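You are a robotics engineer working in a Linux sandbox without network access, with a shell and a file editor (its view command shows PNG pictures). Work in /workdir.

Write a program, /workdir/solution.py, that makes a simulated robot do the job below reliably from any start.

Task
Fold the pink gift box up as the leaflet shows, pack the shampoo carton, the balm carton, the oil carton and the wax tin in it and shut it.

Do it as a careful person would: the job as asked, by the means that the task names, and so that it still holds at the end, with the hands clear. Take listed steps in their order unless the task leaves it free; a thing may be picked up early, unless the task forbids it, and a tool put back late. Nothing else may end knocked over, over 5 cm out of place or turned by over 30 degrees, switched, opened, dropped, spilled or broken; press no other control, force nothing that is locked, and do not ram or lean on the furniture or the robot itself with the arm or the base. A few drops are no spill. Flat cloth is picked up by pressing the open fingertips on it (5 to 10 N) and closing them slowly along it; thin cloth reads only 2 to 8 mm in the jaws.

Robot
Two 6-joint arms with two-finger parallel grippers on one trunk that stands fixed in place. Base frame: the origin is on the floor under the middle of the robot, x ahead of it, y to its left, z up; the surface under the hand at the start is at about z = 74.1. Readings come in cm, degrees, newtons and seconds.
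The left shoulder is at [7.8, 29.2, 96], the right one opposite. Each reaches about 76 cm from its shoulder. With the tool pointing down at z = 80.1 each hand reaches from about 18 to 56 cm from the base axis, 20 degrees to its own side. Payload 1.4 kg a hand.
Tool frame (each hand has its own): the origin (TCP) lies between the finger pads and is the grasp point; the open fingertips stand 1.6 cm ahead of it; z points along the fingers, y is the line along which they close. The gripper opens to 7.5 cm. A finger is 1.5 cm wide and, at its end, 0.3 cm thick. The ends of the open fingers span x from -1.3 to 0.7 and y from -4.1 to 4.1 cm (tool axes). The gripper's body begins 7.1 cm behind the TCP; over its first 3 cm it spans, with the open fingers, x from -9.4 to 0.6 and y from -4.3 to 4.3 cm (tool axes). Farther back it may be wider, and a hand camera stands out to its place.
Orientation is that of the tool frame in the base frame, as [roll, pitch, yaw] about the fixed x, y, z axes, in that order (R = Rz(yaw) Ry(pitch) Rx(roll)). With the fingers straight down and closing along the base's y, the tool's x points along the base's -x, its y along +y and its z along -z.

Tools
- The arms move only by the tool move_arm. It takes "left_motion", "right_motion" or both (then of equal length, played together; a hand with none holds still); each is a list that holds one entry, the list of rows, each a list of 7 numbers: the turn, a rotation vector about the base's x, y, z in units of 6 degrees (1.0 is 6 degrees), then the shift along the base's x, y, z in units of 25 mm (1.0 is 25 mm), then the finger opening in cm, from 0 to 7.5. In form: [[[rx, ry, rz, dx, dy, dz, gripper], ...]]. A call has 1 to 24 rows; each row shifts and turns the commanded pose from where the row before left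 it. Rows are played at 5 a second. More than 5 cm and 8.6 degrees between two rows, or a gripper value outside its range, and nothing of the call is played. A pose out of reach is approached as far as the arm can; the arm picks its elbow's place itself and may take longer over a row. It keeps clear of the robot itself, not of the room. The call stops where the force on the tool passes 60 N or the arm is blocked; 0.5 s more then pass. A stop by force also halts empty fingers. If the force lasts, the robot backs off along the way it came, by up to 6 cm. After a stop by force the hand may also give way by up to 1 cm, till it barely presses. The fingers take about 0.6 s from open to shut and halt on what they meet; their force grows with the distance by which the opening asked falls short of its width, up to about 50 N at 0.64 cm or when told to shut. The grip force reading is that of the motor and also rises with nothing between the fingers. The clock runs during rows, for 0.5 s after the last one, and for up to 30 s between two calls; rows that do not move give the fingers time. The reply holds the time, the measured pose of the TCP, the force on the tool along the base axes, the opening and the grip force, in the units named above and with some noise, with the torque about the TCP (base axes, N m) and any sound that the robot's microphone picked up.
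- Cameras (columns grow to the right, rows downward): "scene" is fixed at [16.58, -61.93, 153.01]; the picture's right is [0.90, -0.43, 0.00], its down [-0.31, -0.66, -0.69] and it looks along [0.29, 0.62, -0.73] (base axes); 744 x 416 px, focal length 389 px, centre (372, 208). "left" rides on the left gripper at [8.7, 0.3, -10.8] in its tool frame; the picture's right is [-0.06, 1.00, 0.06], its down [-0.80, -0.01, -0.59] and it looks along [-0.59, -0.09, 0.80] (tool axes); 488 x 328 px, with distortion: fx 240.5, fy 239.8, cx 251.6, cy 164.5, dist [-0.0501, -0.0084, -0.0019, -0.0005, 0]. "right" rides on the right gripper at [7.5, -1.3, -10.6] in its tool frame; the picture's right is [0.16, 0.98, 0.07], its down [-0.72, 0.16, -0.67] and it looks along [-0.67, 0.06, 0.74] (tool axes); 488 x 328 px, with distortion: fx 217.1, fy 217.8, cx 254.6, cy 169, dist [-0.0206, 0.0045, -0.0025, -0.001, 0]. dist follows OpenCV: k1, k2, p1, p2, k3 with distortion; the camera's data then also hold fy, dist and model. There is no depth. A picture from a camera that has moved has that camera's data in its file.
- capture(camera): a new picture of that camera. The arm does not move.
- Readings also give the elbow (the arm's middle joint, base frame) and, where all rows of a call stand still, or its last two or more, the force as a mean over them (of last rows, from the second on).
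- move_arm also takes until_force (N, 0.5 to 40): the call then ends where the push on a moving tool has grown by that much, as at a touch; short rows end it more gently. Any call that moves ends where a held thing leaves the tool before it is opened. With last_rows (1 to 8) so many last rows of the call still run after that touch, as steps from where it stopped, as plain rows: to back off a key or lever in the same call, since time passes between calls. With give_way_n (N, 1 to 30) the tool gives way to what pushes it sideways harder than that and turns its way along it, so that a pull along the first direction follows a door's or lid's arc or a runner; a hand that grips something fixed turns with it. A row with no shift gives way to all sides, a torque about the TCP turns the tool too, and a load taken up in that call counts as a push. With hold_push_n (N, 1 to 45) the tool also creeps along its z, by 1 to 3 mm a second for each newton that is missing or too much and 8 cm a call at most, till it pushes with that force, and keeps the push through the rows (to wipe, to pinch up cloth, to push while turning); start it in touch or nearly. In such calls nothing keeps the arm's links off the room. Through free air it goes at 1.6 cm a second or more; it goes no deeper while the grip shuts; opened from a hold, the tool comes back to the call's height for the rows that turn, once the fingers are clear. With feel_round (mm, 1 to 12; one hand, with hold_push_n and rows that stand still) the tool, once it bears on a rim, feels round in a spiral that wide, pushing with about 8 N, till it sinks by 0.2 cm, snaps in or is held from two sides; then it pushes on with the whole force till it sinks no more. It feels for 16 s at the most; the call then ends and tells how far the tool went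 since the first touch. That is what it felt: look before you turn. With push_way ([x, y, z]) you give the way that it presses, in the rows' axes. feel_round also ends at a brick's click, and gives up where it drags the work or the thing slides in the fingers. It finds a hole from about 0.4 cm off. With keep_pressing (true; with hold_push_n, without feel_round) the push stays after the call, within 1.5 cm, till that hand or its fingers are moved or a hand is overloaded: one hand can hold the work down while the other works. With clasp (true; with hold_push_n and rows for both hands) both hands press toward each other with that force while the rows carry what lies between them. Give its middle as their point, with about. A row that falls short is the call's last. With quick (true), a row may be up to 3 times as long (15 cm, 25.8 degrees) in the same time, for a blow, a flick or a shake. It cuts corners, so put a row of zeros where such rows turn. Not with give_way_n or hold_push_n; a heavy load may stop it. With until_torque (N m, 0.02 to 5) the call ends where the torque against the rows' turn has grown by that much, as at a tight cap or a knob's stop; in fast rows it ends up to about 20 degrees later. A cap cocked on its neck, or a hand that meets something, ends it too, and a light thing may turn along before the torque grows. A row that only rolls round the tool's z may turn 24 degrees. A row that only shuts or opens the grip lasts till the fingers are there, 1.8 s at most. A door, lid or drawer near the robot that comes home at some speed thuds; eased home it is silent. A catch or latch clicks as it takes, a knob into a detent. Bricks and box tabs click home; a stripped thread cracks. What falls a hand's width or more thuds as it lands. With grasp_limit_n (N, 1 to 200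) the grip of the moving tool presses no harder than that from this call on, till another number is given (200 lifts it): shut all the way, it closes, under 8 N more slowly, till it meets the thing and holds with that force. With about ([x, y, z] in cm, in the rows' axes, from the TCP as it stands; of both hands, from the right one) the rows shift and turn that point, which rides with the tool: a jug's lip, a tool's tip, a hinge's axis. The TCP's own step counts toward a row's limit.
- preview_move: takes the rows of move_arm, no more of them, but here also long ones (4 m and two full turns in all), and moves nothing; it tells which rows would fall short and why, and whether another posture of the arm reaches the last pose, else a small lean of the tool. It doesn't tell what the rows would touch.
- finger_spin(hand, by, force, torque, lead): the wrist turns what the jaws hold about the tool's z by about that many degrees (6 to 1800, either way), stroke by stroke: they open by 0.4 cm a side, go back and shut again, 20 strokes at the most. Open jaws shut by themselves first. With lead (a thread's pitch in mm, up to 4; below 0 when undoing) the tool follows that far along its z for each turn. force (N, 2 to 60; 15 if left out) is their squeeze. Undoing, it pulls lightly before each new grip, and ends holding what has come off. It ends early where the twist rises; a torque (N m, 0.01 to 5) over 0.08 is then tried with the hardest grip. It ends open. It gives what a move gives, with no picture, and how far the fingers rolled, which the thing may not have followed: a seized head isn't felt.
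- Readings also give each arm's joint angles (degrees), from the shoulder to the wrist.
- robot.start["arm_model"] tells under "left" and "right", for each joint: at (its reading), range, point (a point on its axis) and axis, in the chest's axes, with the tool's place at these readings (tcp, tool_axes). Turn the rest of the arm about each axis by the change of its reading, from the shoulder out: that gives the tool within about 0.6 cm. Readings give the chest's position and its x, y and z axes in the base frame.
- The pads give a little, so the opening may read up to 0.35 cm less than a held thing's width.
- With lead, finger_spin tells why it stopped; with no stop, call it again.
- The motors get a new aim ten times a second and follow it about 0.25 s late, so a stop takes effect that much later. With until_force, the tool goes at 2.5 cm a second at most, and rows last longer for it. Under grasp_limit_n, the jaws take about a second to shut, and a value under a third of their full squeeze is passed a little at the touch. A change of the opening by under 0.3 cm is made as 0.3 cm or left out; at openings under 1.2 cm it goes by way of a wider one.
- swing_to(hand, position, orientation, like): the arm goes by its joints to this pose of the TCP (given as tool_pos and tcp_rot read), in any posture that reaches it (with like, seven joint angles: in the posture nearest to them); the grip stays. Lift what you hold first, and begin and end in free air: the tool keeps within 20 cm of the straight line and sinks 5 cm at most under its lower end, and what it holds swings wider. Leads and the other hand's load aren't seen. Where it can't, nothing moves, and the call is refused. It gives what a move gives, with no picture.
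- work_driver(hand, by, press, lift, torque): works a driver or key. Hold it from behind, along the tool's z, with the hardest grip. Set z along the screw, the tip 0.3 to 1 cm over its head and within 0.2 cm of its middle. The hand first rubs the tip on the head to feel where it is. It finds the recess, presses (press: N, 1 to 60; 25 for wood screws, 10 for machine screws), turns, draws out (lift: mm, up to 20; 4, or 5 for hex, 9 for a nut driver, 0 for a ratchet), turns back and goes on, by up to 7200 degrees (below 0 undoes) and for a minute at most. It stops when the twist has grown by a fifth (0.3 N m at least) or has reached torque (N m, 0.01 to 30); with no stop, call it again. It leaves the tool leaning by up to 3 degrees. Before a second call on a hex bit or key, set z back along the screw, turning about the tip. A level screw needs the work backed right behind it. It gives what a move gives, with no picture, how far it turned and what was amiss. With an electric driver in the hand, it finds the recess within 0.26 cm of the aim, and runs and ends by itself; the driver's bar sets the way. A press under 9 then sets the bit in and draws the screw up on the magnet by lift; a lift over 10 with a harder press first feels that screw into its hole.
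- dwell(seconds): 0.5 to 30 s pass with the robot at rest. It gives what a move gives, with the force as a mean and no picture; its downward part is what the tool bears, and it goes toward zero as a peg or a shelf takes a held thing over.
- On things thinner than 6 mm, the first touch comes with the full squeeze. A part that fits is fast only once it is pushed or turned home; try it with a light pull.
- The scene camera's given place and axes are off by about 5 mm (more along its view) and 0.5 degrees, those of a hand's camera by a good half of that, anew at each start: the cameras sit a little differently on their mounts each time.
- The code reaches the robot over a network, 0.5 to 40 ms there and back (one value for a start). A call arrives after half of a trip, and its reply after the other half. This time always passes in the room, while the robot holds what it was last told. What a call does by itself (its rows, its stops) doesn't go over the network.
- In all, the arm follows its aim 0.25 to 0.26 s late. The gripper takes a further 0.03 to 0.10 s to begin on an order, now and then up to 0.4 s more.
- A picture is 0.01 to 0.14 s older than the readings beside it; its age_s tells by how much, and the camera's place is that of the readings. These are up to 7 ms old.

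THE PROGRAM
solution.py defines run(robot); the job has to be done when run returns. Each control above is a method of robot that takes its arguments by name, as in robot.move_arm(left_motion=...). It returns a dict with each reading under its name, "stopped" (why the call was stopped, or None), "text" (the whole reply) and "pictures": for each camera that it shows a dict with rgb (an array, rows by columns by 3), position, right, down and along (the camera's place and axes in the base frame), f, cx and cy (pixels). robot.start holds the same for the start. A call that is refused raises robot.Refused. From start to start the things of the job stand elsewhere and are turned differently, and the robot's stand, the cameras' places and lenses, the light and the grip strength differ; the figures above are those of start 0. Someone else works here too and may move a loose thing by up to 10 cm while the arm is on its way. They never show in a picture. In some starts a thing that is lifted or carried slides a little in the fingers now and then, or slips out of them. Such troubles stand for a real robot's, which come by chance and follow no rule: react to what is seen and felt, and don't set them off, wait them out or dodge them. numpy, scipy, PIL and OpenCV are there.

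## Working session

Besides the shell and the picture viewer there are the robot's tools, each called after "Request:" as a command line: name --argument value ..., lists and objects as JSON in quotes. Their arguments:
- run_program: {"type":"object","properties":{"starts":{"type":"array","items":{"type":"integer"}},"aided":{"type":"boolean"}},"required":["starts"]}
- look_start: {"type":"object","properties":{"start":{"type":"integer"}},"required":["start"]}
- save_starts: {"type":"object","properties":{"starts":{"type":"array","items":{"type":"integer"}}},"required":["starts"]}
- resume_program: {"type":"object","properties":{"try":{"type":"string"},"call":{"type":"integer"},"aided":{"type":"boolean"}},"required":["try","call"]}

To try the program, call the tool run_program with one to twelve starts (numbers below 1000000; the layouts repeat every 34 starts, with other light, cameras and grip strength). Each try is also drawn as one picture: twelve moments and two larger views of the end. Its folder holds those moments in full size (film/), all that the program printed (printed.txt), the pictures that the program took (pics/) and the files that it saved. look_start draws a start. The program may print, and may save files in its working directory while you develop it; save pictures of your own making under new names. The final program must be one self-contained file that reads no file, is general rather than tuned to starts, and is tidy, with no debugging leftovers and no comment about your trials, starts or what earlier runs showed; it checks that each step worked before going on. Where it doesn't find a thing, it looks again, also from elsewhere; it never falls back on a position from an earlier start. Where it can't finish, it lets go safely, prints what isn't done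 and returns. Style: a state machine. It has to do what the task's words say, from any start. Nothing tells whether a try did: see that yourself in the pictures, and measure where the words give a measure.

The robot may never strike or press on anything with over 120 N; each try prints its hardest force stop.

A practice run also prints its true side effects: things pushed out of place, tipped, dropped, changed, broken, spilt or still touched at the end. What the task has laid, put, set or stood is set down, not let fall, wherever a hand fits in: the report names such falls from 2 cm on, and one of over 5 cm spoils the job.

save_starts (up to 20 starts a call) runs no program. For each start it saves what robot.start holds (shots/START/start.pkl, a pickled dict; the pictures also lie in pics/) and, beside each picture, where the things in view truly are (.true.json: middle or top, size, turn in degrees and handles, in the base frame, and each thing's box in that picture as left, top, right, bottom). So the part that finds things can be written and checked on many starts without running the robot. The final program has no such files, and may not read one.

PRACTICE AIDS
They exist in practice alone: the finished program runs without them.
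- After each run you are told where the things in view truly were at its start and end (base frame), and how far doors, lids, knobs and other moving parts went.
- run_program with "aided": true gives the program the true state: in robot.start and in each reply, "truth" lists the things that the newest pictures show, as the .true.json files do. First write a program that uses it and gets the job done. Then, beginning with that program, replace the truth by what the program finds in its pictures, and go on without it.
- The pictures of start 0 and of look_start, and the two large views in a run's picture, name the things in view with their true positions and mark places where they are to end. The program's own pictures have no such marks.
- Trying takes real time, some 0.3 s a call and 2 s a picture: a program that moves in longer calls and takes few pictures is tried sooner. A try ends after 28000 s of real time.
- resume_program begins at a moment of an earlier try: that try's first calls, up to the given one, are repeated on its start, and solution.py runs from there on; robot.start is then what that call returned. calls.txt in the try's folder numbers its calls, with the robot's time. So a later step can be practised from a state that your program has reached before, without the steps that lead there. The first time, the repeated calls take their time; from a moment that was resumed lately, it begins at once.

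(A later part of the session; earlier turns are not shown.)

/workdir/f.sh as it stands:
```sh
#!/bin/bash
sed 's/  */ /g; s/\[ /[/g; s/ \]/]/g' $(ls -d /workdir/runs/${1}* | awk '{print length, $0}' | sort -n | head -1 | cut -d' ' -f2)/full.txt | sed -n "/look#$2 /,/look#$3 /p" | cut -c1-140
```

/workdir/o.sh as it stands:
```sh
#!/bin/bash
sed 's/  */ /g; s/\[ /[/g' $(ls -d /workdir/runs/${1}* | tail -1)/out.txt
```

```bash
cd /workdir && ./o.sh | cut -c1-160 | tail -90;  ./f.sh 062 4 5 | grep -v "^ l \[" | grep "=\|>>"
```

```text
== fold_front
 crack right rim -1.5 90 12 5.1 30
 look#1 c428 rs 0.86 [-0.8 -1.6 0.1 -2.4] rim:-2/0 front:2/0 inner:6/6
 press left [-3.0, 5.5, 0.3] 300 35 6.0 24
 scoop_front right front 2 90 4
 look#3 c457 lrs 0.81 [-0.8 -1.5 0.1 -2.6] rim:14/18 front:31/30 inner:13/12
 curl_front right front 2 90 4
 look#4 c469 lrs 0.82 [-1. -1.5 0.1 -2.6] rim:45/60 front:33/31 inner:28/12
 roll_front right front 2 90 4
 stroke_front right front 2 90 4
SETBACK the front wall did not roll over stroke_front ['fold_front', 'f', 'stroke_front']
 cpu 33
== recover
 look#5 c497 lrs 0.89 [-0.9 -1.6 0.1 -1.8] rim:59/59 front:51/51 inner:44/46 fe+:95/86
 cpu 4
== fold_front
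 look#6 c502 lrs 0.84 [-0.9 -1.6 0.1 -1.8] fe+:95/86
 press left [-3.0, 5.5, 0.3] 300 35 6.0 24
 look#7 c507 lrs 0.82 [-0.9 -1.5 0.1 -2. ] rim:55/59 front:51/51 inner:48/46 fe+:95/86
 roll_front right front 2 90 4
 stroke_front right front 2 90 4
 look#8 c531 lrs 0.86 [-0.9 -1.6 0.1 -2. ] rim:63/78 front:89/90 inner:80/101 fe+:95/90
SETBACK the tabs have not clicked home fold_front ['fold_front']
 cpu 37
END call 531 t=731 be-=91 fe-=90 rim=78 front=90 inner=101 s-=89 be+=93 fe+=90 s+=89 box=39.8,-5.2,1,t0
 r [1.8 -9. 3.2] m [-0.2 -0.4 -0.8] F [-1 4 3] g7.5/0 front=77
 r [1.7 -8.6 3.4] m [-0.3 0. -0.6] F [0 2 0] g5.1/1 front=85
 r [1.9 -8.4 4.2] m [-0.1 0.2 0.2] F [-2 2 -2] g4.5/0 fe-=95 rim=65 front=88 inner=15 fe+=98 s+=84
 r [2. -8.5 4.1] m [0. 0.5 1.9] F [2 1 -9] g3.1/3 fe-=90 rim=89 front=86 inner=26 s-=89 fe+=92 s+=90
 r [2. -8.6 3.1] m [0. 0.4 0.9] F [1 1 -8] g3.1/0 fe-=93 rim=92 front=90 inner=43
 r [2.1 -8.5 1.4] m [0.1 0.5 -0.8] F [-1 -1 -6] g3.1/1 fe-=90 rim=94 front=88 inner=56 fe+=90
 r [1.9 -7.8 1.3] m [-0.1 0.5 -0.5] F [2 1 -1] g2.2/17 inner=67
 r [2. -7.9 1.3] m [-0. 0.5 -0.5] F [0 1 -1] g2.0/29 rim=89 inner=73
 r [2. -7.9 1.3] m [-0. 0.4 -0.5] F [1 1 1] g1.9/39 rim=84 front=90 inner=79
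 r [2. -9.7 1.6] m [0. -0.8 -0.2] F [1 1 0] g6.8/1 rim=59 front=72 inner=46 s-=84 fe+=88 s+=84
== recover
 r [1.9 -6.7 1.4] m [-0.1 -0.4 -0.1] F [2 2 0] g6.8/0 front=69 fe+=86
 r [2. -6.8 1.5] m [0.2 -0.1 0.] F [0 0 -1] g7.5/0 front=53
 r [2. -7. 10.5] m [-0. -0.2 -0.] F [0 0 1] g7.5/0 front=51
```

```bash
cd /workdir && wc -l src/*.py dev/*.py && cat mk.py && cat dev/x1.py && cat dev/hook.py dev/xl.py
```

```text
   189 src/a_geom.py
   120 src/b_blank.py
   131 src/c_view.py
   269 src/d_world.py
    80 src/e_goods.py
   318 src/e_rig.py
   501 src/f_fold.py
   206 src/g_pack.py
   271 src/h_job.py
    53 src/i_run.py
    16 dev/brief.py
    37 dev/cam.py
     8 dev/ed.py
   147 dev/exp_lib.py
    93 dev/hook.py
    77 dev/kin.py
    16 dev/lk.py
   106 dev/model.py
    10 dev/mont.py
    11 dev/off.py
    34 dev/plans.py
    16 dev/seq.py
    22 dev/t2.py
    14 dev/t3.py
    11 dev/t4.py
    13 dev/t5.py
     7 dev/t6.py
     9 dev/t7.py
    12 dev/tools.py
    79 dev/track0.py
     3 dev/x1.py
    18 dev/x2.py
    19 dev/xl.py
  2916 total
#!/usr/bin/env python3
import sys,glob,zlib,base64,py_compile,pickle
s="".join(open(f).read() for f in sorted(glob.glob('/workdir/src/[a-z]_*.py')))
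if len(sys.argv)>1:
    s+=open('/workdir/dev/hook.py').read()+open('/workdir/dev/xl.py').read();ck=None
    if len(sys.argv)>2:
        d=glob.glob('/workdir/runs/%s*'%sys.argv[2]);d=min(d,key=len)
        ck=pickle.load(open(d+'/looks.pkl','rb'))[int(sys.argv[3])]['ck'] if sys.argv[3].isdigit() else open(d+'/ck_%s.pkl'%sys.argv[3],'rb').read()
        print(d.split('/')[-1],'call',pickle.loads(ck)['calls']);ck=base64.b64encode(zlib.compress(ck))
    s+="CK = %r\n"%ck+open('/workdir/dev/%s.py'%sys.argv[1]).read()
open('/workdir/solution.py','w').write(s);py_compile.compile('/workdir/solution.py',doraise=True)
def main(robot):
    Dev.cheat = False; Dev.verbose = 0; Dev.maxfails = 1; Dev.until = "fold_tucks"
    work(restore(Job, robot), State.FRONT)


# ======== dev hook
import pickle, base64, zlib, traceback, time
np.set_printoptions(suppress=True, linewidth=200, precision=2)
SHORT = {"left side":"side-","right side":"side+","left front ear":"front ear-","right front ear":"front ear+","left back ear":"back ear-","right back ear":"back ear+","front wall":"front","wall top":"rim","inner wall":"inner","back wall":"back","lid":"lid","left lid wing":"wing-","right lid wing":"wing+","lid flap":"flap"}
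AB = {n: n.replace("front ear", "fe").replace("back ear", "be").replace("side", "s").replace("wing", "w") for n in NAMES}
class Dev:
    ang = {}; box = None; things = {}; calls = 0; clock = 0; verbose = True; rig = None; looks = []; cheat = True; said = {}; keep = True
def P(*a, files=("out.txt", "full.txt")):
    for n in files:
        with open(n, "a") as f: f.write(" ".join(str(x) for x in a) + "\n")
def V(*a): P(*a, files=("full.txt",))
def dnote(r):
    for t in r.get("truth") or []:
        n = t["name"].replace("pink gift box ", "")
        if n in SHORT: Dev.ang[SHORT[n]] = t["now"]
        elif n == "pink gift box": Dev.box = t
        else: Dev.things[n] = t
    Dev.clock = r.get("clock", Dev.clock)
def differs(n, a):
    b = Dev.said.get(n, 0)
    if n != "box": return abs(a - b) >= 2
    return b == 0 or (abs(np.array(a.replace("t", "").split(","), float) - np.array(b.replace("t", "").split(","), float)) > (0.25, 0.25, 1.5, 1.5)).any()
def tstr(full=False):
    now = {AB[n]: int(round(a)) for n, a in Dev.ang.items()}
    if Dev.box: now["box"] = "%.1f,%.1f,%.0f,t%s" % (*Dev.box["centre"][:2], Dev.box["yaw"], Dev.box["tilt"])
    s = " ".join(f"{n}={a}" for n, a in now.items() if (a != 0 if full else differs(n, a)))
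    Dev.said.update({n: a for n, a in now.items() if full or differs(n, a)})
    return s
class Spy:
    def __init__(s, r): s._r = r; s.start = r.start; s.Refused = r.Refused; dnote(r.start)
    def __getattr__(s, n):
        def f(**kw):
            Dev.calls += 1
            r = getattr(s._r, n)(**kw); dnote(r)
            if n != "capture":
                for l in r["text"].split("\n"):
                    if not l.startswith(("clock", "left_", "right_", "chest")) and "joints allow" not in l and "stops so far" not in l: P("  >>", l[:200])
            return r
        return f
_go = Arm.go
def go(self, *steps, **kw):
    try: _go(self, *steps, **kw)
    finally:
        if steps:
            B = inv(self.world.box()); s = steps[-1]; t = tstr()
            (P if Dev.verbose > (not t) else V)(f"  {self.hand[0]}", apply(B @ self.place(), s.point).round(1), "m", (B[:3, :3] @ self.miss(s)).round(1), "F", (B[:3, :3] @ -self.force).round().astype(int), "g%.1f/%.0f" % (self.width, self.squeeze), t)
Arm.go = go
_look = Rig.look
def slim(v):
    return dict(camera=v.camera, T=v.T, pic=v.pic, free=np.packbits(v.free), read=v.read, bend=v.bend)
_vi = View.__init__
def vi(self, camera, picture, gains=1):
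    _vi(self, camera, picture, gains); self.pic = dict(picture, gains=gains); self.pic["rgb"] = cv2.imencode(".png", np.asarray(picture["rgb"], np.uint8))[1]
View.__init__ = vi
def look(self, cameras=(*HANDS, "scene"), doubts=None, earlier=()):
    W = self.world; x0, P0 = W.x.copy(), W.P.copy()
    views = _look(self, cameras, doubts, earlier)
    if Dev.keep: Dev.looks.append(dict(views=[slim(v) for v in (*earlier, *views)], ck=pickle.dumps(snap(self)), x=x0, P=P0, x1=W.x.copy(), doubts=doubts, ang=dict(Dev.ang), box=Dev.box, things=dict(Dev.things), mounts=W.mounts, call=Dev.calls))
    hit, due = W.support(views, W.x)
    bad = {n: (round(W.angle(n)), round(a)) for n, a in Dev.ang.items() if abs(W.angle(n) - a) > 5 + 12 * (a < 0) or n in (doubts or {})}
    e = W.x[:4] - [*Dev.box["centre"][:2], Dev.box["foot_top_z"][0], Dev.box["yaw"]] if Dev.box else W.x[:4]
    loud = bad or Dev.verbose > 1 or abs(e[:3]).max() > 2.5 or hit.sum() < 0.5 * due.sum()
    (P if loud else V)(f" look#{len(Dev.looks)-1} c{Dev.calls}", "".join(c[0] for c in cameras), "%.2f" % (hit.sum() / (due.sum() + 1)), e.round(1), " ".join(f"{AB[n]}:{a}/{b}" for n, (a, b) in bad.items()))
    if Dev.cheat:
        for n, (a, b) in bad.items():
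            if abs(a - b) > 6: W.expect(n, b, 2)
    return views
Rig.look = look
def snap(rig):
    return dict(world={k: v for k, v in rig.world.__dict__.items() if k not in ("goods", "packed")}, goods={n: tuple(g) for n, g in rig.world.goods.items()}, packed={n: tuple(g) for n, g in rig.world.packed.items()},
             arms={h: {k: (v and tuple(v) if k == "carried" else v) for k, v in a.__dict__.items() if k not in ("robot", "world")} for h, a in rig.arms.items()},
             rig={k: v for k, v in rig.__dict__.items() if k not in ("robot", "world", "arms")}, ang=Dev.ang, box=Dev.box, things=Dev.things, calls=Dev.calls)
def checkpoint(rig, tag):
    pickle.dump(snap(rig), open(f"ck_{tag}.pkl", "wb")); P(f"CK {tag} c{Dev.calls} t={Dev.clock:.0f}", tstr(True))
def restore(cls, robot):
    d = pickle.loads(zlib.decompress(base64.b64decode(CK)))
    rig = cls.__new__(cls); rig.__dict__.update(d["rig"]); rig.robot = robot
    rig.world = World(None); rig.world.__dict__.update(d["world"]); rig.arms = {}
    rig.world.goods = {n: Good(*g) for n, g in d["goods"].items()}
    rig.world.packed = {n: Good(*g) for n, g in d.get("packed", {}).items()}
    for h in HANDS:
        a = rig.arms[h] = Arm.__new__(Arm); a.clicks = 0; a.__dict__.update(d["arms"][h]); a.robot, a.world, a.carried = robot, rig.world, a.carried and Good(*a.carried)
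    Dev.ang, Dev.box, Dev.things, Dev.calls = d["ang"], d["box"], d["things"], d["calls"]; tstr()
    return rig
def short(s): return None if s is None else " ".join(str(np.round(x, 1).tolist() if isinstance(x, (float, tuple)) else x) for x in s[1:])
def run(robot):
    try: main(Spy(robot))
    except Halt: pass
    except Exception: P(traceback.format_exc()[-900:])
    P(f"END call {Dev.calls} t={Dev.clock:.0f}", tstr(True))
    pickle.dump(Dev.looks, open("looks.pkl", "wb"))
_attempt = attempt
class Halt(Exception): pass
Dev.until = None; Dev.fails = 0; Dev.maxfails = 99; Dev.ck = True
def attempt(job, step):
    t = time.process_time(); P("==", step.__name__)
    try: step(job); ok = True
    except (Setback, job.robot.Refused) as e: P("SETBACK", str(e)[:200], traceback.extract_tb(e.__traceback__)[-1].name, [f.name for f in traceback.extract_tb(e.__traceback__)[1:4]]); ok = False
    if ok and Dev.ck and step.__name__ != "recover": checkpoint(job, step.__name__)
    P("   cpu %.0f" % (time.process_time() - t))
    Dev.fails += not ok
    if Dev.fails > Dev.maxfails or (ok and step.__name__ == Dev.until): raise Halt
    return ok
def trace(cls, *names):
    for n in names:
        def f(self, *a, _f=getattr(cls, n), _n=n, **k):
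            P(" ", _n, *[short(x) if isinstance(x, (Stance, Astride, Hold)) else x.name if isinstance(x, Good) else x.hand if isinstance(x, Arm) else np.round(x, 1) if isinstance(x, (float, np.ndarray)) else x for x in a]); return _f(self, *a, **k)
        setattr(cls, n, f)
trace(Folder, "drag", "crack", "ratchet", "poke_ear", "turn_ear", "scoop_front", "roll_front", "stroke_front", "curl_front", "press_tabs", "raise_lid", "press", "bear_down")
trace(Packer, "pick", "stow", "draw_near", "set_down"); trace(Job, "tuck_flap")
```

```bash
cd /workdir && cat src/a_geom.py src/b_blank.py src/e_rig.py
```

```text
"""Fold the pink gift box as its leaflet shows, pack the four goods in it and shut it.

Lengths are in cm, angles in degrees, forces in newtons.
"""
import enum
import itertools
import re
from collections import namedtuple
from contextlib import contextmanager
from functools import partial

import cv2
import numpy as np
from scipy.optimize import least_squares
from scipy.spatial.distance import cdist
from scipy.spatial.transform import Rotation

# ---------------------------------------------------------------- geometry

EX, EY, EZ = np.eye(3)
RAD = np.pi / 180
DOWN = np.diag([-1.0, 1.0, -1.0])


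def sin(deg):
    return np.sin(np.radians(deg))


def cos(deg):
    return np.cos(np.radians(deg))


def heading(v):
    return np.degrees(np.arctan2(v[1], v[0]))


def wrap(deg, period=360):
    return (deg + period / 2) % period - period / 2


def norm(v):
    return np.linalg.norm(v, axis=-1)


def unit(v):
    return np.asarray(v, float) / norm(v)


def rot(axis, deg):
    """Turn about a unit axis; an array of angles gives an array of matrices."""
    x, y, z = axis
    K = np.array([[0, -z, y], [z, 0, -x], [-y, x, 0]], float)
    deg = np.asarray(deg, float)[..., None, None]
    return np.eye(3) + sin(deg) * K + (1 - cos(deg)) * (K @ K)


def rotvec(R):
    return np.degrees(Rotation.from_matrix(R).as_rotvec())


def pose(R=np.eye(3), p=(0, 0, 0)):
    T = np.zeros(R.shape[:-2] + (4, 4))
    T[..., :3, :3], T[..., :3, 3], T[..., 3, 3] = R, p, 1
    return T


def nudge(six):
    return pose(cv2.Rodrigues(np.radians(six[3:]))[0], six[:3])


def inv(T):
    return pose(T[:3, :3].T, -T[:3, :3].T @ T[:3, 3])


def apply(T, points):
    return np.asarray(points, float) @ T[:3, :3].T + T[:3, 3]


def corners_of(block):
    return apply(block[0], list(itertools.product(*zip(*block[1:]))))


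def top_of(block):
    return corners_of(block)[:, 2].max()


def block_distance(points, T, low, high):
    p = apply(inv(T), points)
    out = np.maximum(low - p, p - high)
    return norm(np.maximum(out, 0)) + np.minimum(out.max(-1), 0)


# ---------------------------------------------------------------- the arms

HANDS = ("left", "right")
CAMERAS = (*HANDS, "scene")
SIDE = {"left": 1, "right": -1}
OTHER = {"left": "right", "right": "left"}
JOINT_LOW = np.array([-148.0, -88.0, 28.0, -88.0, 2.0, -118.0])
JOINT_HIGH = np.array([173.0, 118.0, 175.0, 88.0, 178.0, 118.0])
STIFFNESS = np.array([80.0, 80.0, 80.0, 10.0, 10.0, 10.0]) * RAD   # N m for each degree
STICTION = np.array([0.12, 0.38, 0.28, 0.22, 0.2, 0.22])           # how far a joint trails its command
GEAR_GIVE = 0.07                                                   # unread give, as a share of the read one
WIDE = 7.5


def frames(hand, q):
    """Poses of the six joints and the tool; q may hold many postures."""
    s, q = SIDE[hand], np.asarray(q, float)
    links = ((-s * EZ, 0, (6, 30 * s, 96)), (EY, 0, (2, 0, 0)), (EY, 90, (0, 0, 26.4)),
             (EY, 90, (24.5, 0, 6)), (s * EX, 90, (0, 0, -7.4)), (s * EZ, 0, (0, 0, 0)))
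    chain = [np.eye(4)]
    for j, (axis, zero, offset) in enumerate(links):
        chain.append(chain[-1] @ pose(rot(axis, q[..., j] - zero), offset))
    return np.stack(chain[1:] + [chain[-1] @ pose(DOWN, (-4.4, 0, -16.63))], -3)


def fk(hand, q):
    return frames(hand, q)[..., 6, :, :]


def joint_axes(hand, q):
    """Each joint's axis and a point on it."""
    s, F = SIDE[hand], frames(hand, q)[:6]
    return np.einsum("nij,nj->ni", F[:, :3, :3], [-s * EZ, EY, EY, EY, s * EX, s * EZ]), F[:, :3, 3]


def ik(hand, T):
    s = SIDE[hand]
    wrist = apply(T, (-4.4, 0, -16.63)) - (6, 30 * s, 96)
    M = rot(EZ, -heading(wrist)) @ T[:3, :3] @ DOWN
    pitch = heading((M[2, 2], M[0, 2]))
    roll = np.degrees(np.arcsin(np.clip(-M[1, 2], -1, 1)))
    out, up = norm(wrist[:2]) - 2 + 7.4 * sin(pitch), wrist[2] + 7.4 * cos(pitch)
    a, b = 26.4, np.hypot(24.5, 6)
    stretch = (out * out + up * up - a * a - b * b) / (2 * a * b)
    bend = np.degrees(np.arccos(np.clip(stretch, -1, 1))) - 60 * max(stretch - 1, 0)
    shoulder = heading((up, out)) - heading((a + b * cos(bend), b * sin(bend)))
    elbow = bend + heading((24.5, 6))
    return np.array([-s * heading(wrist), shoulder, elbow, 180 + pitch - shoulder - elbow,
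                     90 + s * roll, s * heading((M[1, 1], M[1, 0]))])


def joint_margin(q):
    return np.minimum(q - JOINT_LOW, JOINT_HIGH - q).min(-1)


def arm_balls():
    """Balls that cover an arm: frame, place in it, radius, which finger carries it, and whether it is a finger's blade."""
    balls = []
    for k in (1, -1):
        balls += [(6, x, k * y, z, r, k, 1) for x, y, z, r in (
            (-0.1, 0.1, 1.1, 0.5), (-0.5, 0.3, 0, 0.9), (-0.5, 0.5, -1.5, 1.0), (-2.2, 0.4, -1.6, 0.9),
            (-0.9, 1.1, -3.3, 1.4), (-3.4, 1.0, -3.6, 1.4))]
        balls += [(6, x, k * 2, -6.6, 1.7, k, 0) for x in (-1.1, -4.4, -7.8)]
        balls += [(6, x, k * 2.4, -8, 2.1, 0, 0) for x in (-1.6, -7.2)]
    balls += [(6, x, 0, z, r, 0, 0) for x, z, r in (
        (-1, -6.8, 1.4), (-7.8, -6.8, 1.4), (-4.4, -11.5, 3.2), (-4.4, -16.6, 3.5),
        (2.5, -13, 1.0), (6, -13, 1.0), (9.3, -12.2, 2.0))]
    balls += [(3, -4, 0, -7.4, 3.3, 0, 0), (3, -3, 0, -3.5, 3, 0, 0), (3, 0, 0, 0, 4, 0, 0)]
    balls += [(2, x, 0, 6, 3.5, 0, 0) for x in (4, 9, 14, 19)] + [(2, 0, 0, 0, 4.5, 0, 0)]
    return np.array(balls, float)


BALLS = arm_balls()
RADII, BLADE = BALLS[:, 4], BALLS[:, 6] > 0


def ball_places(hand, q, grip):
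    F = frames(hand, q)[..., BALLS[:, 0].astype(int), :3, :]
    local = BALLS[:, 1:4] + np.multiply.outer(grip / 2, np.outer(BALLS[:, 5], EY))
    return np.einsum("...ij,...j->...i", F[..., :3], local) + F[..., 3]


def pad(across=0.0):
    """A fingertip's corner on the camera's side, so far from the middle along the closing line."""
    return np.array([0.4, across, 1.6])


def tool_at(R, place, point=pad()):
    """The tool pose that brings this point of the tool to that place."""
    return pose(R, np.asarray(place, float) - R @ point)


def blade_corners(finger, grip):
    """Corners of the last 3 cm of a finger (1 or -1)."""
    return np.array([(x, finger * (grip / 2 + y), z) for x, y, z in (
        (0.45, 0, 1.6), (0.45, 0.26, 1.6), (-0.6, 0, 1.6), (-0.6, 0.26, 1.6),
        (0.45, 0, -1.4), (0.45, 1.15, -1.4), (-3.2, 0, -1.4), (-3.2, 0.5, -1.4))])


# ---------------------------------------------------------------- the blank
# Its own frame has the origin on the table under the floor's middle, and y toward the lid.

BOARD = 0.29
MID = BOARD / 2
HALF_X, HALF_Y, WALL, LID = 9.16, 8.16, 4.72, 15.29
TOP = WALL + BOARD
Panel = namedtuple("Panel", "parent crease axis outline")


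def blank_panels():
    def whole(half):
        return half + [(-x, y) for x, y in half[::-1]]

    panels = {
        "floor": (None, (0, 0), EX, whole([(HALF_X, -HALF_Y), (HALF_X, HALF_Y)])),
        "front": ("floor", (0, -HALF_Y), -EX, whole([(HALF_X, -12.88), (HALF_X, -HALF_Y)])),
        "rim": ("front", (0, -12.88), -EX, whole([(8.68, -13.54), (8.68, -12.88)])),
        "inner": ("rim", (0, -13.54), -EX, whole([(3.4, -17.95), (3.4, -18.18), (6.75, -18.18), (6.75, -17.95),
                                                  (8.68, -17.95), (8.68, -13.54)])),
        "back": ("floor", (0, HALF_Y), EX, whole([(HALF_X, HALF_Y), (HALF_X, 12.87)])),
        "lid": ("back", (0, 12.87), EX, whole([(8.7, 12.87), (8.7, 28.16)])),
        "flap": ("lid", (0, 28.16), EX, whole([(8.2, 28.16), (7.0, 32.0)])),
    }
    for s, tag in ((1, "+"), (-1, "-")):
        for name, parent, crease, axis, outline in (
            ("side", "floor", (HALF_X, 0), -s * EY, [(HALF_X, -7.82), (13.9, -7.82), (13.9, 7.82), (HALF_X, 7.82)]),
            ("front ear", "side" + tag, (11.5, -7.82), -EX,
             [(9.36, -13.66), (12.55, -13.66), (13.72, -11.7), (13.72, -7.82), (9.36, -7.82)]),
            ("back ear", "side" + tag, (11.5, 7.82), EX,
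             [(9.36, 7.82), (13.72, 7.82), (13.72, 11.3), (12.55, 13.1), (9.36, 13.1)]),
            ("wing", "lid", (8.7, 21.8), -s * EY,
             [(8.7, 13.5), (9.7, 13.85), (10.9, 15.0), (11.8, 16.3), (12.5, 17.7), (12.5, 26.0), (8.7, 27.45)]),
        ):
            panels[name + tag] = (parent, (s * crease[0], crease[1]), axis, [(s * x, y) for x, y in outline][::s])
    return {name: Panel(parent, np.array([*crease, MID]), axis, np.array(outline, float))
            for name, (parent, crease, axis, outline) in panels.items()}


PANELS = blank_panels()
NAMES = list(PANELS)
SIDES = ("side+", "side-")
SLOTS = [np.array([(x, -7.78), (x, -7.26), (x + 3.65, -7.26), (x + 3.65, -7.78)]) for x in (-6.9, 3.25)]


def lineage(name):
    return [name] + lineage(PANELS[name].parent) if name else []


CARRIES = np.array([[a in lineage(b) for b in NAMES] for a in NAMES])


def cell(xy):
    return np.clip(np.rint((xy + (16, 20)) * 20), 0, (639, 1079)).astype(np.int32)


def blank_map():
    """Raster of the flat blank: each cell holds its panel's number, or -1."""
    raster = np.full((1080, 640), -1, np.int32)
    for i, name in enumerate(NAMES):
        cv2.fillPoly(raster, [cell(PANELS[name].outline)], i)
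    return cv2.fillPoly(raster, [cell(slot) for slot in SLOTS], -1)


BLANK_MAP = blank_map()


def panel_at(xy):
    ij = cell(xy)
    return BLANK_MAP[ij[..., 1], ij[..., 0]]


def edge_samples(step=0.6):
    """Points along all panel edges: panel number, place, outward direction, and whether the edge is a cut one."""
    rows = []
    for i, name in enumerate(NAMES):
        for loop in [PANELS[name].outline] + (SLOTS if name == "floor" else []):
            for a, b in zip(loop, np.roll(loop, -1, 0)):
                n, out = int(round(norm(b - a) / step)), unit(b - a)[::-1] * (1, -1)
                for k in range(n):
                    p = a + (b - a) * (k + 0.5) / n
                    rows.append((i, *p, MID, *out, 0, panel_at(p + 0.09 * out) < 0))
    rows = np.array(rows)
    return rows[:, 0].astype(int), rows[:, 1:4], rows[:, 4:7], rows[:, 7] > 0


EDGE_PANEL, EDGE_PLACE, EDGE_OUT, EDGE_CUT = edge_samples()


def folded(box, angles):
    """Pose of each panel, from flat coordinates to the base frame."""
    poses = {}
    for name, (parent, crease, axis, _) in PANELS.items():
        R = rot(axis, angles.get(name, 0.0))
        poses[name] = poses[parent] @ pose(R, crease - R @ crease) if parent else box
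    return poses


def crease_frame(name):
    """In flat coordinates: the origin is under the crease, x points out along the flat panel, z up."""
    _, crease, axis, _ = PANELS[name]
    return pose(np.column_stack([np.cross(EZ, axis), -axis, EZ]), crease * (1, 1, 0))


def panel_blocks(poses):
    return [(T, np.append(PANELS[name].outline.min(0), 0), np.append(PANELS[name].outline.max(0), BOARD))
            for name, T in poses.items()]


def first_hit(poses, eye, targets):
    """For rays from the eye through the targets: how far along the first panel is met (1 at the target)."""
    T = np.array([poses[name] for name in NAMES])
    start = np.einsum("pji,pj->pi", T[:, :3, :3], eye - T[:, :3, 3])[:, None]
    way = (targets - eye) @ T[:, :3, :3]
    face = MID + np.multiply.outer((0, MID), np.sign(start[..., 2] - MID))
    t = (face - start[..., 2]) / np.where(abs(way[..., 2]) < 1e-6, 1e-6, way[..., 2])
    hit = (t > 0) & (panel_at(start[..., :2] + t[..., None] * way[..., :2]) == np.arange(len(NAMES))[:, None])
    return np.where(hit, t, np.inf).min((0, 1))


# ---------------------------------------------------------------- moving

class Setback(Exception):
    """A step went wrong and may be tried again."""


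class Step(namedtuple("Step", "T grip force point", defaults=((0, 0, 0), pad()))):
    """A true tool pose and an opening, with the force that this point of the tool is to exert there."""

    def raised(self, height):
        return Step(pose(p=(0, 0, height)) @ self.T, self.grip, point=self.point)

    def load(self, hand, q):
        """By how much the soft joints must be commanded beyond q to give that force."""
        if not np.any(self.force):
            return np.zeros(6)
        axes, points = joint_axes(hand, q)
        return (np.cross(apply(self.T, self.point) - points, self.force) * axes).sum(1) / 100 / STIFFNESS


class Arm:
    def __init__(self, robot, hand, world):
        self.robot, self.hand, self.world = robot, hand, world
        self.sag, self.way = np.zeros(6), np.zeros(6)
        self.take(robot.start)
        self.grip = float(np.clip(self.width, 0, WIDE))
        self.command, self.aim, self.load = self.read, self.read, np.zeros(6)
        self.carried, self.clicks = None, 0   # the good in the jaws, in the tool's frame; the clicks heard so far

    @staticmethod
    def pose_read(reply, hand):
        return pose(Rotation.from_euler("xyz", reply[hand + "_tcp_rot"], degrees=True).as_matrix(),
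                    reply[hand + "_tool_pos"])

    def take(self, reply):
        self.read = ik(self.hand, self.pose_read(reply, self.hand))
        self.width = reply[self.hand + "_grip_width"]
        self.squeeze = reply[self.hand + "_gripper_force"]
        self.force = np.array(reply[self.hand + "_ft_force"], float)

    def bend(self):
        lag = self.read - self.command
        return GEAR_GIVE * lag + 0.1 * np.tanh(lag / 0.2)

    def error(self):
        return self.world.joint_error(self.hand, self.read)

    def joints(self):
        return self.read + self.bend() + self.error()

    def place(self):
        return fk(self.hand, self.joints())

    def balls(self):
        return ball_places(self.hand, self.joints(), self.width)

    def here(self):
        return Step(self.place(), self.grip)

    def orders_to(self, step, speed):
        """Commanded joints and openings that lead straight to the step, at most speed cm apart."""
        start, load, grip = fk(self.hand, self.aim + self.error()), self.load, self.grip
        turn = rotvec(step.T[:3, :3] @ start[:3, :3].T)
        shift = apply(step.T, step.point) - apply(start, step.point)
        goal = ik(self.hand, step.T)
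        more = step.load(self.hand, goal) - load
        n = int(max(norm(shift) / speed, (norm(turn) + norm(more)) / min(3 + 2 * speed, 7),
                    abs(step.grip - grip) / (2 * speed), abs(goal - self.error() - self.aim)[2] / (2.5 + 3 * speed))) + 1
        orders = []
        for t in np.arange(1, n + 1) / n:
            R = cv2.Rodrigues(np.radians(t * turn))[0] @ start[:3, :3]
            q = ik(self.hand, tool_at(R, apply(start, step.point) + t * shift, step.point))
            aim = q - self.world.joint_error(self.hand, q)
            self.way = np.clip(self.way + (aim - self.aim) / 0.15, -1, 1)
            self.aim, self.load, self.grip = aim, load + t * more, grip + t * (step.grip - grip)
            command = aim + (1 + GEAR_GIVE) * self.load - self.sag + STICTION * self.way
            orders.append((np.clip(command, JOINT_LOW - 1, JOINT_HIGH + 1), float(np.clip(self.grip, 0, WIDE))))
        return orders

    def play(self, orders, **options):
        """Plays as many orders as one call takes, and returns those that are left."""
        rows, owners = [], []
        for i, (command, grip) in enumerate(orders):
            before, after = fk(self.hand, [self.command, command])
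            turn, shift = rotvec(after[:3, :3] @ before[:3, :3].T), after[:3, 3] - before[:3, 3]
            n = int(max(norm(turn) / 8.4, norm(shift) / 4.8)) + 1
            if len(rows) + n > 24:
                break
            rows += [[*(turn / 6 / n).tolist(), *(shift / 2.5 / n).tolist(), grip]] * n
            owners += [i] * n
            self.command = command
        reply = self.robot.move_arm(**{self.hand + "_motion": [rows]}, **options)
        self.take(reply)
        self.clicks += reply["text"].count("click")
        if "left the tool" in reply["text"] and not self.carried:
            self.command = self.read
            return orders[owners[int(re.search(r"in row (\d+)", reply["text"])[1]) - 1]:]
        if reply["stopped"] or "out of reach" in reply["text"]:
            self.aim, self.load = self.read, np.zeros(6)
            self.command = self.read if reply["stopped"] else self.command
            raise Setback(f"the {self.hand} arm was stopped")
        return orders[owners[-1] + 1:]

    def go(self, *steps, speed=1.0, rest=0, **options):
        read, load = self.read, self.load
        orders = [order for step in steps for order in self.orders_to(step, speed)]
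        orders += orders[-1:] * rest
        while orders:
            orders = self.play(orders, **options)
        self.world.arm_moved(self.hand, max(abs(self.read - read) + 8 * abs(self.load - load)), self.load)

    def glide(self, *steps, speed=3.0, **options):
        """A move that ends in free air, and so shows how far the joints sag."""
        self.go(*steps, speed=speed, rest=1, **options)
        self.sag += np.clip(0.7 * (self.read - self.aim), -0.7, 0.7)

    def relax(self):
        """Stops pushing, where the hand is."""
        self.go(self.here(), speed=0.6)

    def miss(self, step):
        return apply(self.place(), step.point) - apply(step.T, step.point)

    def settle(self, step, speed=1.5):
        for _ in range(3):
            self.glide(step, speed=speed)
            if norm(self.miss(step)) < 0.15:
                break

    def follow(self, steps, push, most, stride=0.8):
        """Pushes along closely spaced steps, as hard as it takes up to a limit; tells whether it got to the end."""
        places = np.array([apply(step.T, step.point) for step in steps])
        ways = np.gradient(places, axis=0)
        along = np.append(0, np.cumsum(norm(np.diff(places, axis=0))))
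        done, stalls = 0.0, 0
        while done < along[-1] - 0.5 * stride and stalls < 3:
            i = min(np.searchsorted(along, done + stride), len(steps) - 1)
            self.go(steps[i]._replace(force=steps[i].force + push * unit(ways[i])), speed=0.5)
            got = along[np.argmin([norm(self.miss(step)) for step in steps])]
            push = np.clip(push + 2.5 * (along[i] - got), 0, most)
            stalls, done = stalls + (push == most and got < done + 0.1), got
        return stalls < 3


class Rig:
    """Both arms and the cameras, and the room they have."""

    def __init__(self, robot):
        self.robot = robot
        self.world = World({hand: inv(Arm.pose_read(robot.start, hand)) @ View(hand, robot.start["pictures"][hand]).T
                            for hand in HANDS})
        self.arms = {hand: Arm(robot, hand, self.world) for hand in HANDS}
        self.gains = dict.fromkeys(CAMERAS, 1)
        self.doubts = {}   # the courses of the creases that are being worked on
        for camera in CAMERAS:
            view = self.view_of(camera, robot.start)
            self.gains[camera] = view.grey_gains(self.world.eye(view), self.world.x[2])

    def picture(self, camera):
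        return self.view_of(camera, self.robot.capture(camera=camera))

    def view_of(self, camera, reply):
        view = View(camera, reply["pictures"][camera], self.gains[camera])
        if camera in HANDS:
            arm = self.arms[camera]
            view.read = arm.read = ik(camera, view.T @ inv(self.world.mounts[camera]))
            view.bend = arm.bend()
        eye = self.world.eye(view)
        for hand, arm in self.arms.items():
            view.hide_balls(eye, arm.balls(), RADII + (0.1 if hand == camera else 0.7))
            if camera == "scene":
                base, _, elbow = frames(hand, arm.joints())[:3, :3, 3]
                view.hide_balls(eye, np.vstack([np.linspace(base, elbow, 7), base - 6 * EZ]), [5] * 8)
        return view

    def goods_about(self, but=None):
        world = self.world
        goods = [*world.goods.values(), *(good.moved(world.box()) for good in world.packed.values())]
        return [good for good in goods if good.name != but]

    def inspect(self, cameras=CAMERAS, earlier=()):
        """A look that finds out anew how the creases stand that are being worked on."""
        return self.look(cameras, self.doubts, earlier)

    def look(self, cameras=CAMERAS, doubts=None, earlier=()):
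        """Updates the box from new pictures; doubts gives the course of each crease whose angle is not known."""
        views = [self.picture(camera) for camera in cameras]
        carried = [arm.carried.moved(arm.place()) for arm in self.arms.values() if arm.carried]
        masks = [view.free.copy() for view in views]
        for view, good in itertools.product(views, self.goods_about() + carried):
            if good.name not in self.world.packed or self.world.angle("lid") < 45:
                view.hide(view.project(self.world.eye(view), good._replace(size=good.size + (1, 1, 0)).corners()))
        self.world.update([*earlier, *views], doubts or {})
        for view, mask in zip(views, masks):
            view.free = mask
        return views

    def standing(self, but=None):
        """Blocks for the goods and for the panels that rise from the table, but for one and what it carries."""
        poses = {name: T for name, T in self.world.poses().items() if but not in lineage(name)}
        blocks = [block for block in panel_blocks(poses) if top_of(block) > self.world.x[2] + 1]
        return blocks + [good.block() for good in self.goods_about(but)]

    def inland(self, points):
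        """How far behind the table's near edge these points lie."""
        return apply(inv(self.world.table), points)[..., 0]

    def room(self, hand, steps, blocks=(), blades=False, beyond=0):
        """The least room (cm) that these steps leave to the joints' ends and to all around; and the arm's balls."""
        q = np.array([ik(hand, step.T) for step in steps])
        room = joint_margin(q - self.arms[hand].error()).min() / 3
        if room < -3:
            return room, None
        loads = np.array([step.load(hand, posture) for step, posture in zip(steps, q)])
        grips, pressing = np.array([step.grip for step in steps]), abs(loads).max(1) > 3
        balls = ball_places(hand, q, grips)
        swept = np.concatenate([balls, ball_places(hand, (q + loads)[pressing], grips[pressing])])
        height = balls[..., 2] - self.world.x[2]
        gaps = [room, joint_margin(q + loads - self.arms[hand].error()) / 3, (25 - abs(loads)) / 2,
                (q[:, 2] - JOINT_LOW[2] - 12 * pressing) / 3,
                (swept[..., 0] - RADII - np.interp(swept[..., 2], (90, 100), (16, 14)))[:, BALLS[:, 0] == 6],
                (height - RADII)[:, ~BLADE], self.world.depth + beyond + 0.25 * height - self.inland(balls) - RADII]
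        gaps += [self.inland(apply(step.T, step.point)) - 1 for step in steps if step.force[2] < -10]
        gaps += [(block_distance(balls, *block) - RADII)[:, blades | ~BLADE] + 1 for block in blocks]
        return min(np.min(gap) for gap in gaps), swept

    @staticmethod
    def apart(balls, others):
        """The room between two arms, over any number of postures of each."""
        a, b = balls.reshape(-1, 3), others.reshape(-1, 3)
        return (cdist(a, b) - np.resize(RADII, len(a))[:, None] - np.resize(RADII, len(b))).min() - 3

    def rank(self, options, *around):
        """Options (cost, hand, steps, payload) as (room, cost, hand, balls, payload), the best first."""
        ranked = [(*self.room(hand, steps, *around), cost, hand, payload) for cost, hand, steps, payload in options]
        ranked = [(room, cost, hand, balls, payload) for room, balls, cost, hand, payload in ranked if room > -1]
        return sorted(ranked, key=lambda option: option[1] - self.comfort(option[0]))

    @staticmethod
    def comfort(room):
        return -6 * np.exp(-room)

    def best(self, ranked):
        """The best of the ranked options, and how good it is."""
        return (self.comfort(ranked[0][0]) - ranked[0][1], ranked[0][4]) if ranked else (-np.inf, None)

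    def choose(self, works, holds):
        """The best pair of ranked options that go with each other, and how good it is."""
        best = (-np.inf, None, None)
        for room, cost, hand, balls, work in works:
            for room2, cost2, hand2, balls2, hold in holds:
                score = self.comfort(room) + self.comfort(room2) - cost - cost2
                if score <= best[0]:
                    break
                if hand2 != hand:
                    score += self.comfort(self.apart(balls, balls2) / 2)
                    best = max(best, (score, work, hold), key=lambda pair: pair[0])
        return best

    def over(self, step):
        """The step, lifted clear of all that stands on the table."""
        step = step.raised(max(self.world.x[2] + WALL + 2.8 - apply(step.T, pad())[2], 0))
        balls = BALLS[BALLS[:, 0] == 6]
        places = apply(step.T, balls[:, 1:4] + np.outer(balls[:, 5], EY) * step.grip / 2)
        places = np.vstack([places] + [arm.carried.moved(step.T).corners() for arm in self.arms.values() if arm.carried])
        lifts, radii = np.arange(0, 20.0), np.pad(balls[:, 4], (0, len(places) - len(balls)))
        close = [(block_distance(places + lifts[:, None, None] * EZ, *block) - radii).min(1) < 2 for block in self.standing()]
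        return step.raised(max(lifts[np.any(close, 0)], default=-1) + 1 if close else 0)

    def parked(self, hand):
        return Step(pose(DOWN, (32, 36 * SIDE[hand], self.world.x[2] + 19)), self.arms[hand].grip)

    def route(self, hand, start, goal):
        """Steps from one pose to another by the joints, never sinking below the lower end, and over all in between."""
        a, b = ik(hand, start.T), ik(hand, goal.T)
        shares = np.linspace(0, 1, int(abs(b - a).max() / 12) + 2)
        steps = [Step(fk(hand, a + t * (b - a)), start.grip + t * (goal.grip - start.grip)) for t in shares]
        heights = np.array([apply(step.T, pad())[2] for step in steps])
        between = [step.raised(max(min(heights[[0, -1]]) - z, 0)) for step, z in zip(steps[1:-1], heights[1:-1])]
        return [steps[0], *map(self.over, between), steps[-1]]

    def travel(self, **goals):
        """Brings the hands to these steps in free air, one at a time, by the shortest way with room."""
        blocks, best = self.standing(), (-np.inf, [])
        for parks in ((), ("left",), ("right",), HANDS, HANDS[::-1]):
            for order in itertools.permutations(goals):
                now, legs, room = {hand: arm.here() for hand, arm in self.arms.items()}, [], np.inf
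                for hand, goal in [(hand, self.parked(hand)) for hand in parks] + [(hand, goals[hand]) for hand in order]:
                    steps, still = self.route(hand, now[hand], goal), now[OTHER[hand]]
                    free, balls = self.room(hand, steps[1:], blocks, True)
                    if balls is not None:
                        free = min(free, self.apart(balls, ball_places(OTHER[hand], ik(OTHER[hand], still.T), still.grip)) / 2)
                    room, now[hand] = min(room, free), goal
                    legs.append((hand, steps[1:]))
                score = self.comfort(room) - 0.1 * sum(len(steps) for _, steps in legs)
                if set(parks) <= set(goals) and score > best[0]:
                    best = (score, legs)
        for hand, steps in best[1]:
            if len(steps) > 1 or not np.allclose(steps[0].T, self.arms[hand].place(), atol=0.05, rtol=0.02):
                self.arms[hand].glide(*steps, speed=4.0)

    def park(self):
        self.travel(**{hand: self.parked(hand) for hand in HANDS})

    def alone(self, hand, step):
        """Brings one hand over the step, with the other out of the way."""
        self.travel(**{OTHER[hand]: self.parked(OTHER[hand]), hand: self.over(step)})

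    def lift(self, *hands):
        """Takes the hands straight up, leaning them back where the arm could not follow else."""
        for hand in hands:
            here = self.arms[hand].here()
            axis = joint_axes(hand, self.arms[hand].read)[0][1]
            ups = [self.over(here._replace(T=tool_at(rot(axis, -lean) @ here.T[:3, :3], apply(here.T, pad()))))
                   for lean in (0, 10, 20, 35, -15)]
            self.arms[hand].glide(max(ups, key=lambda up: min(joint_margin(ik(hand, up.T)), 2)), speed=2.0)
```

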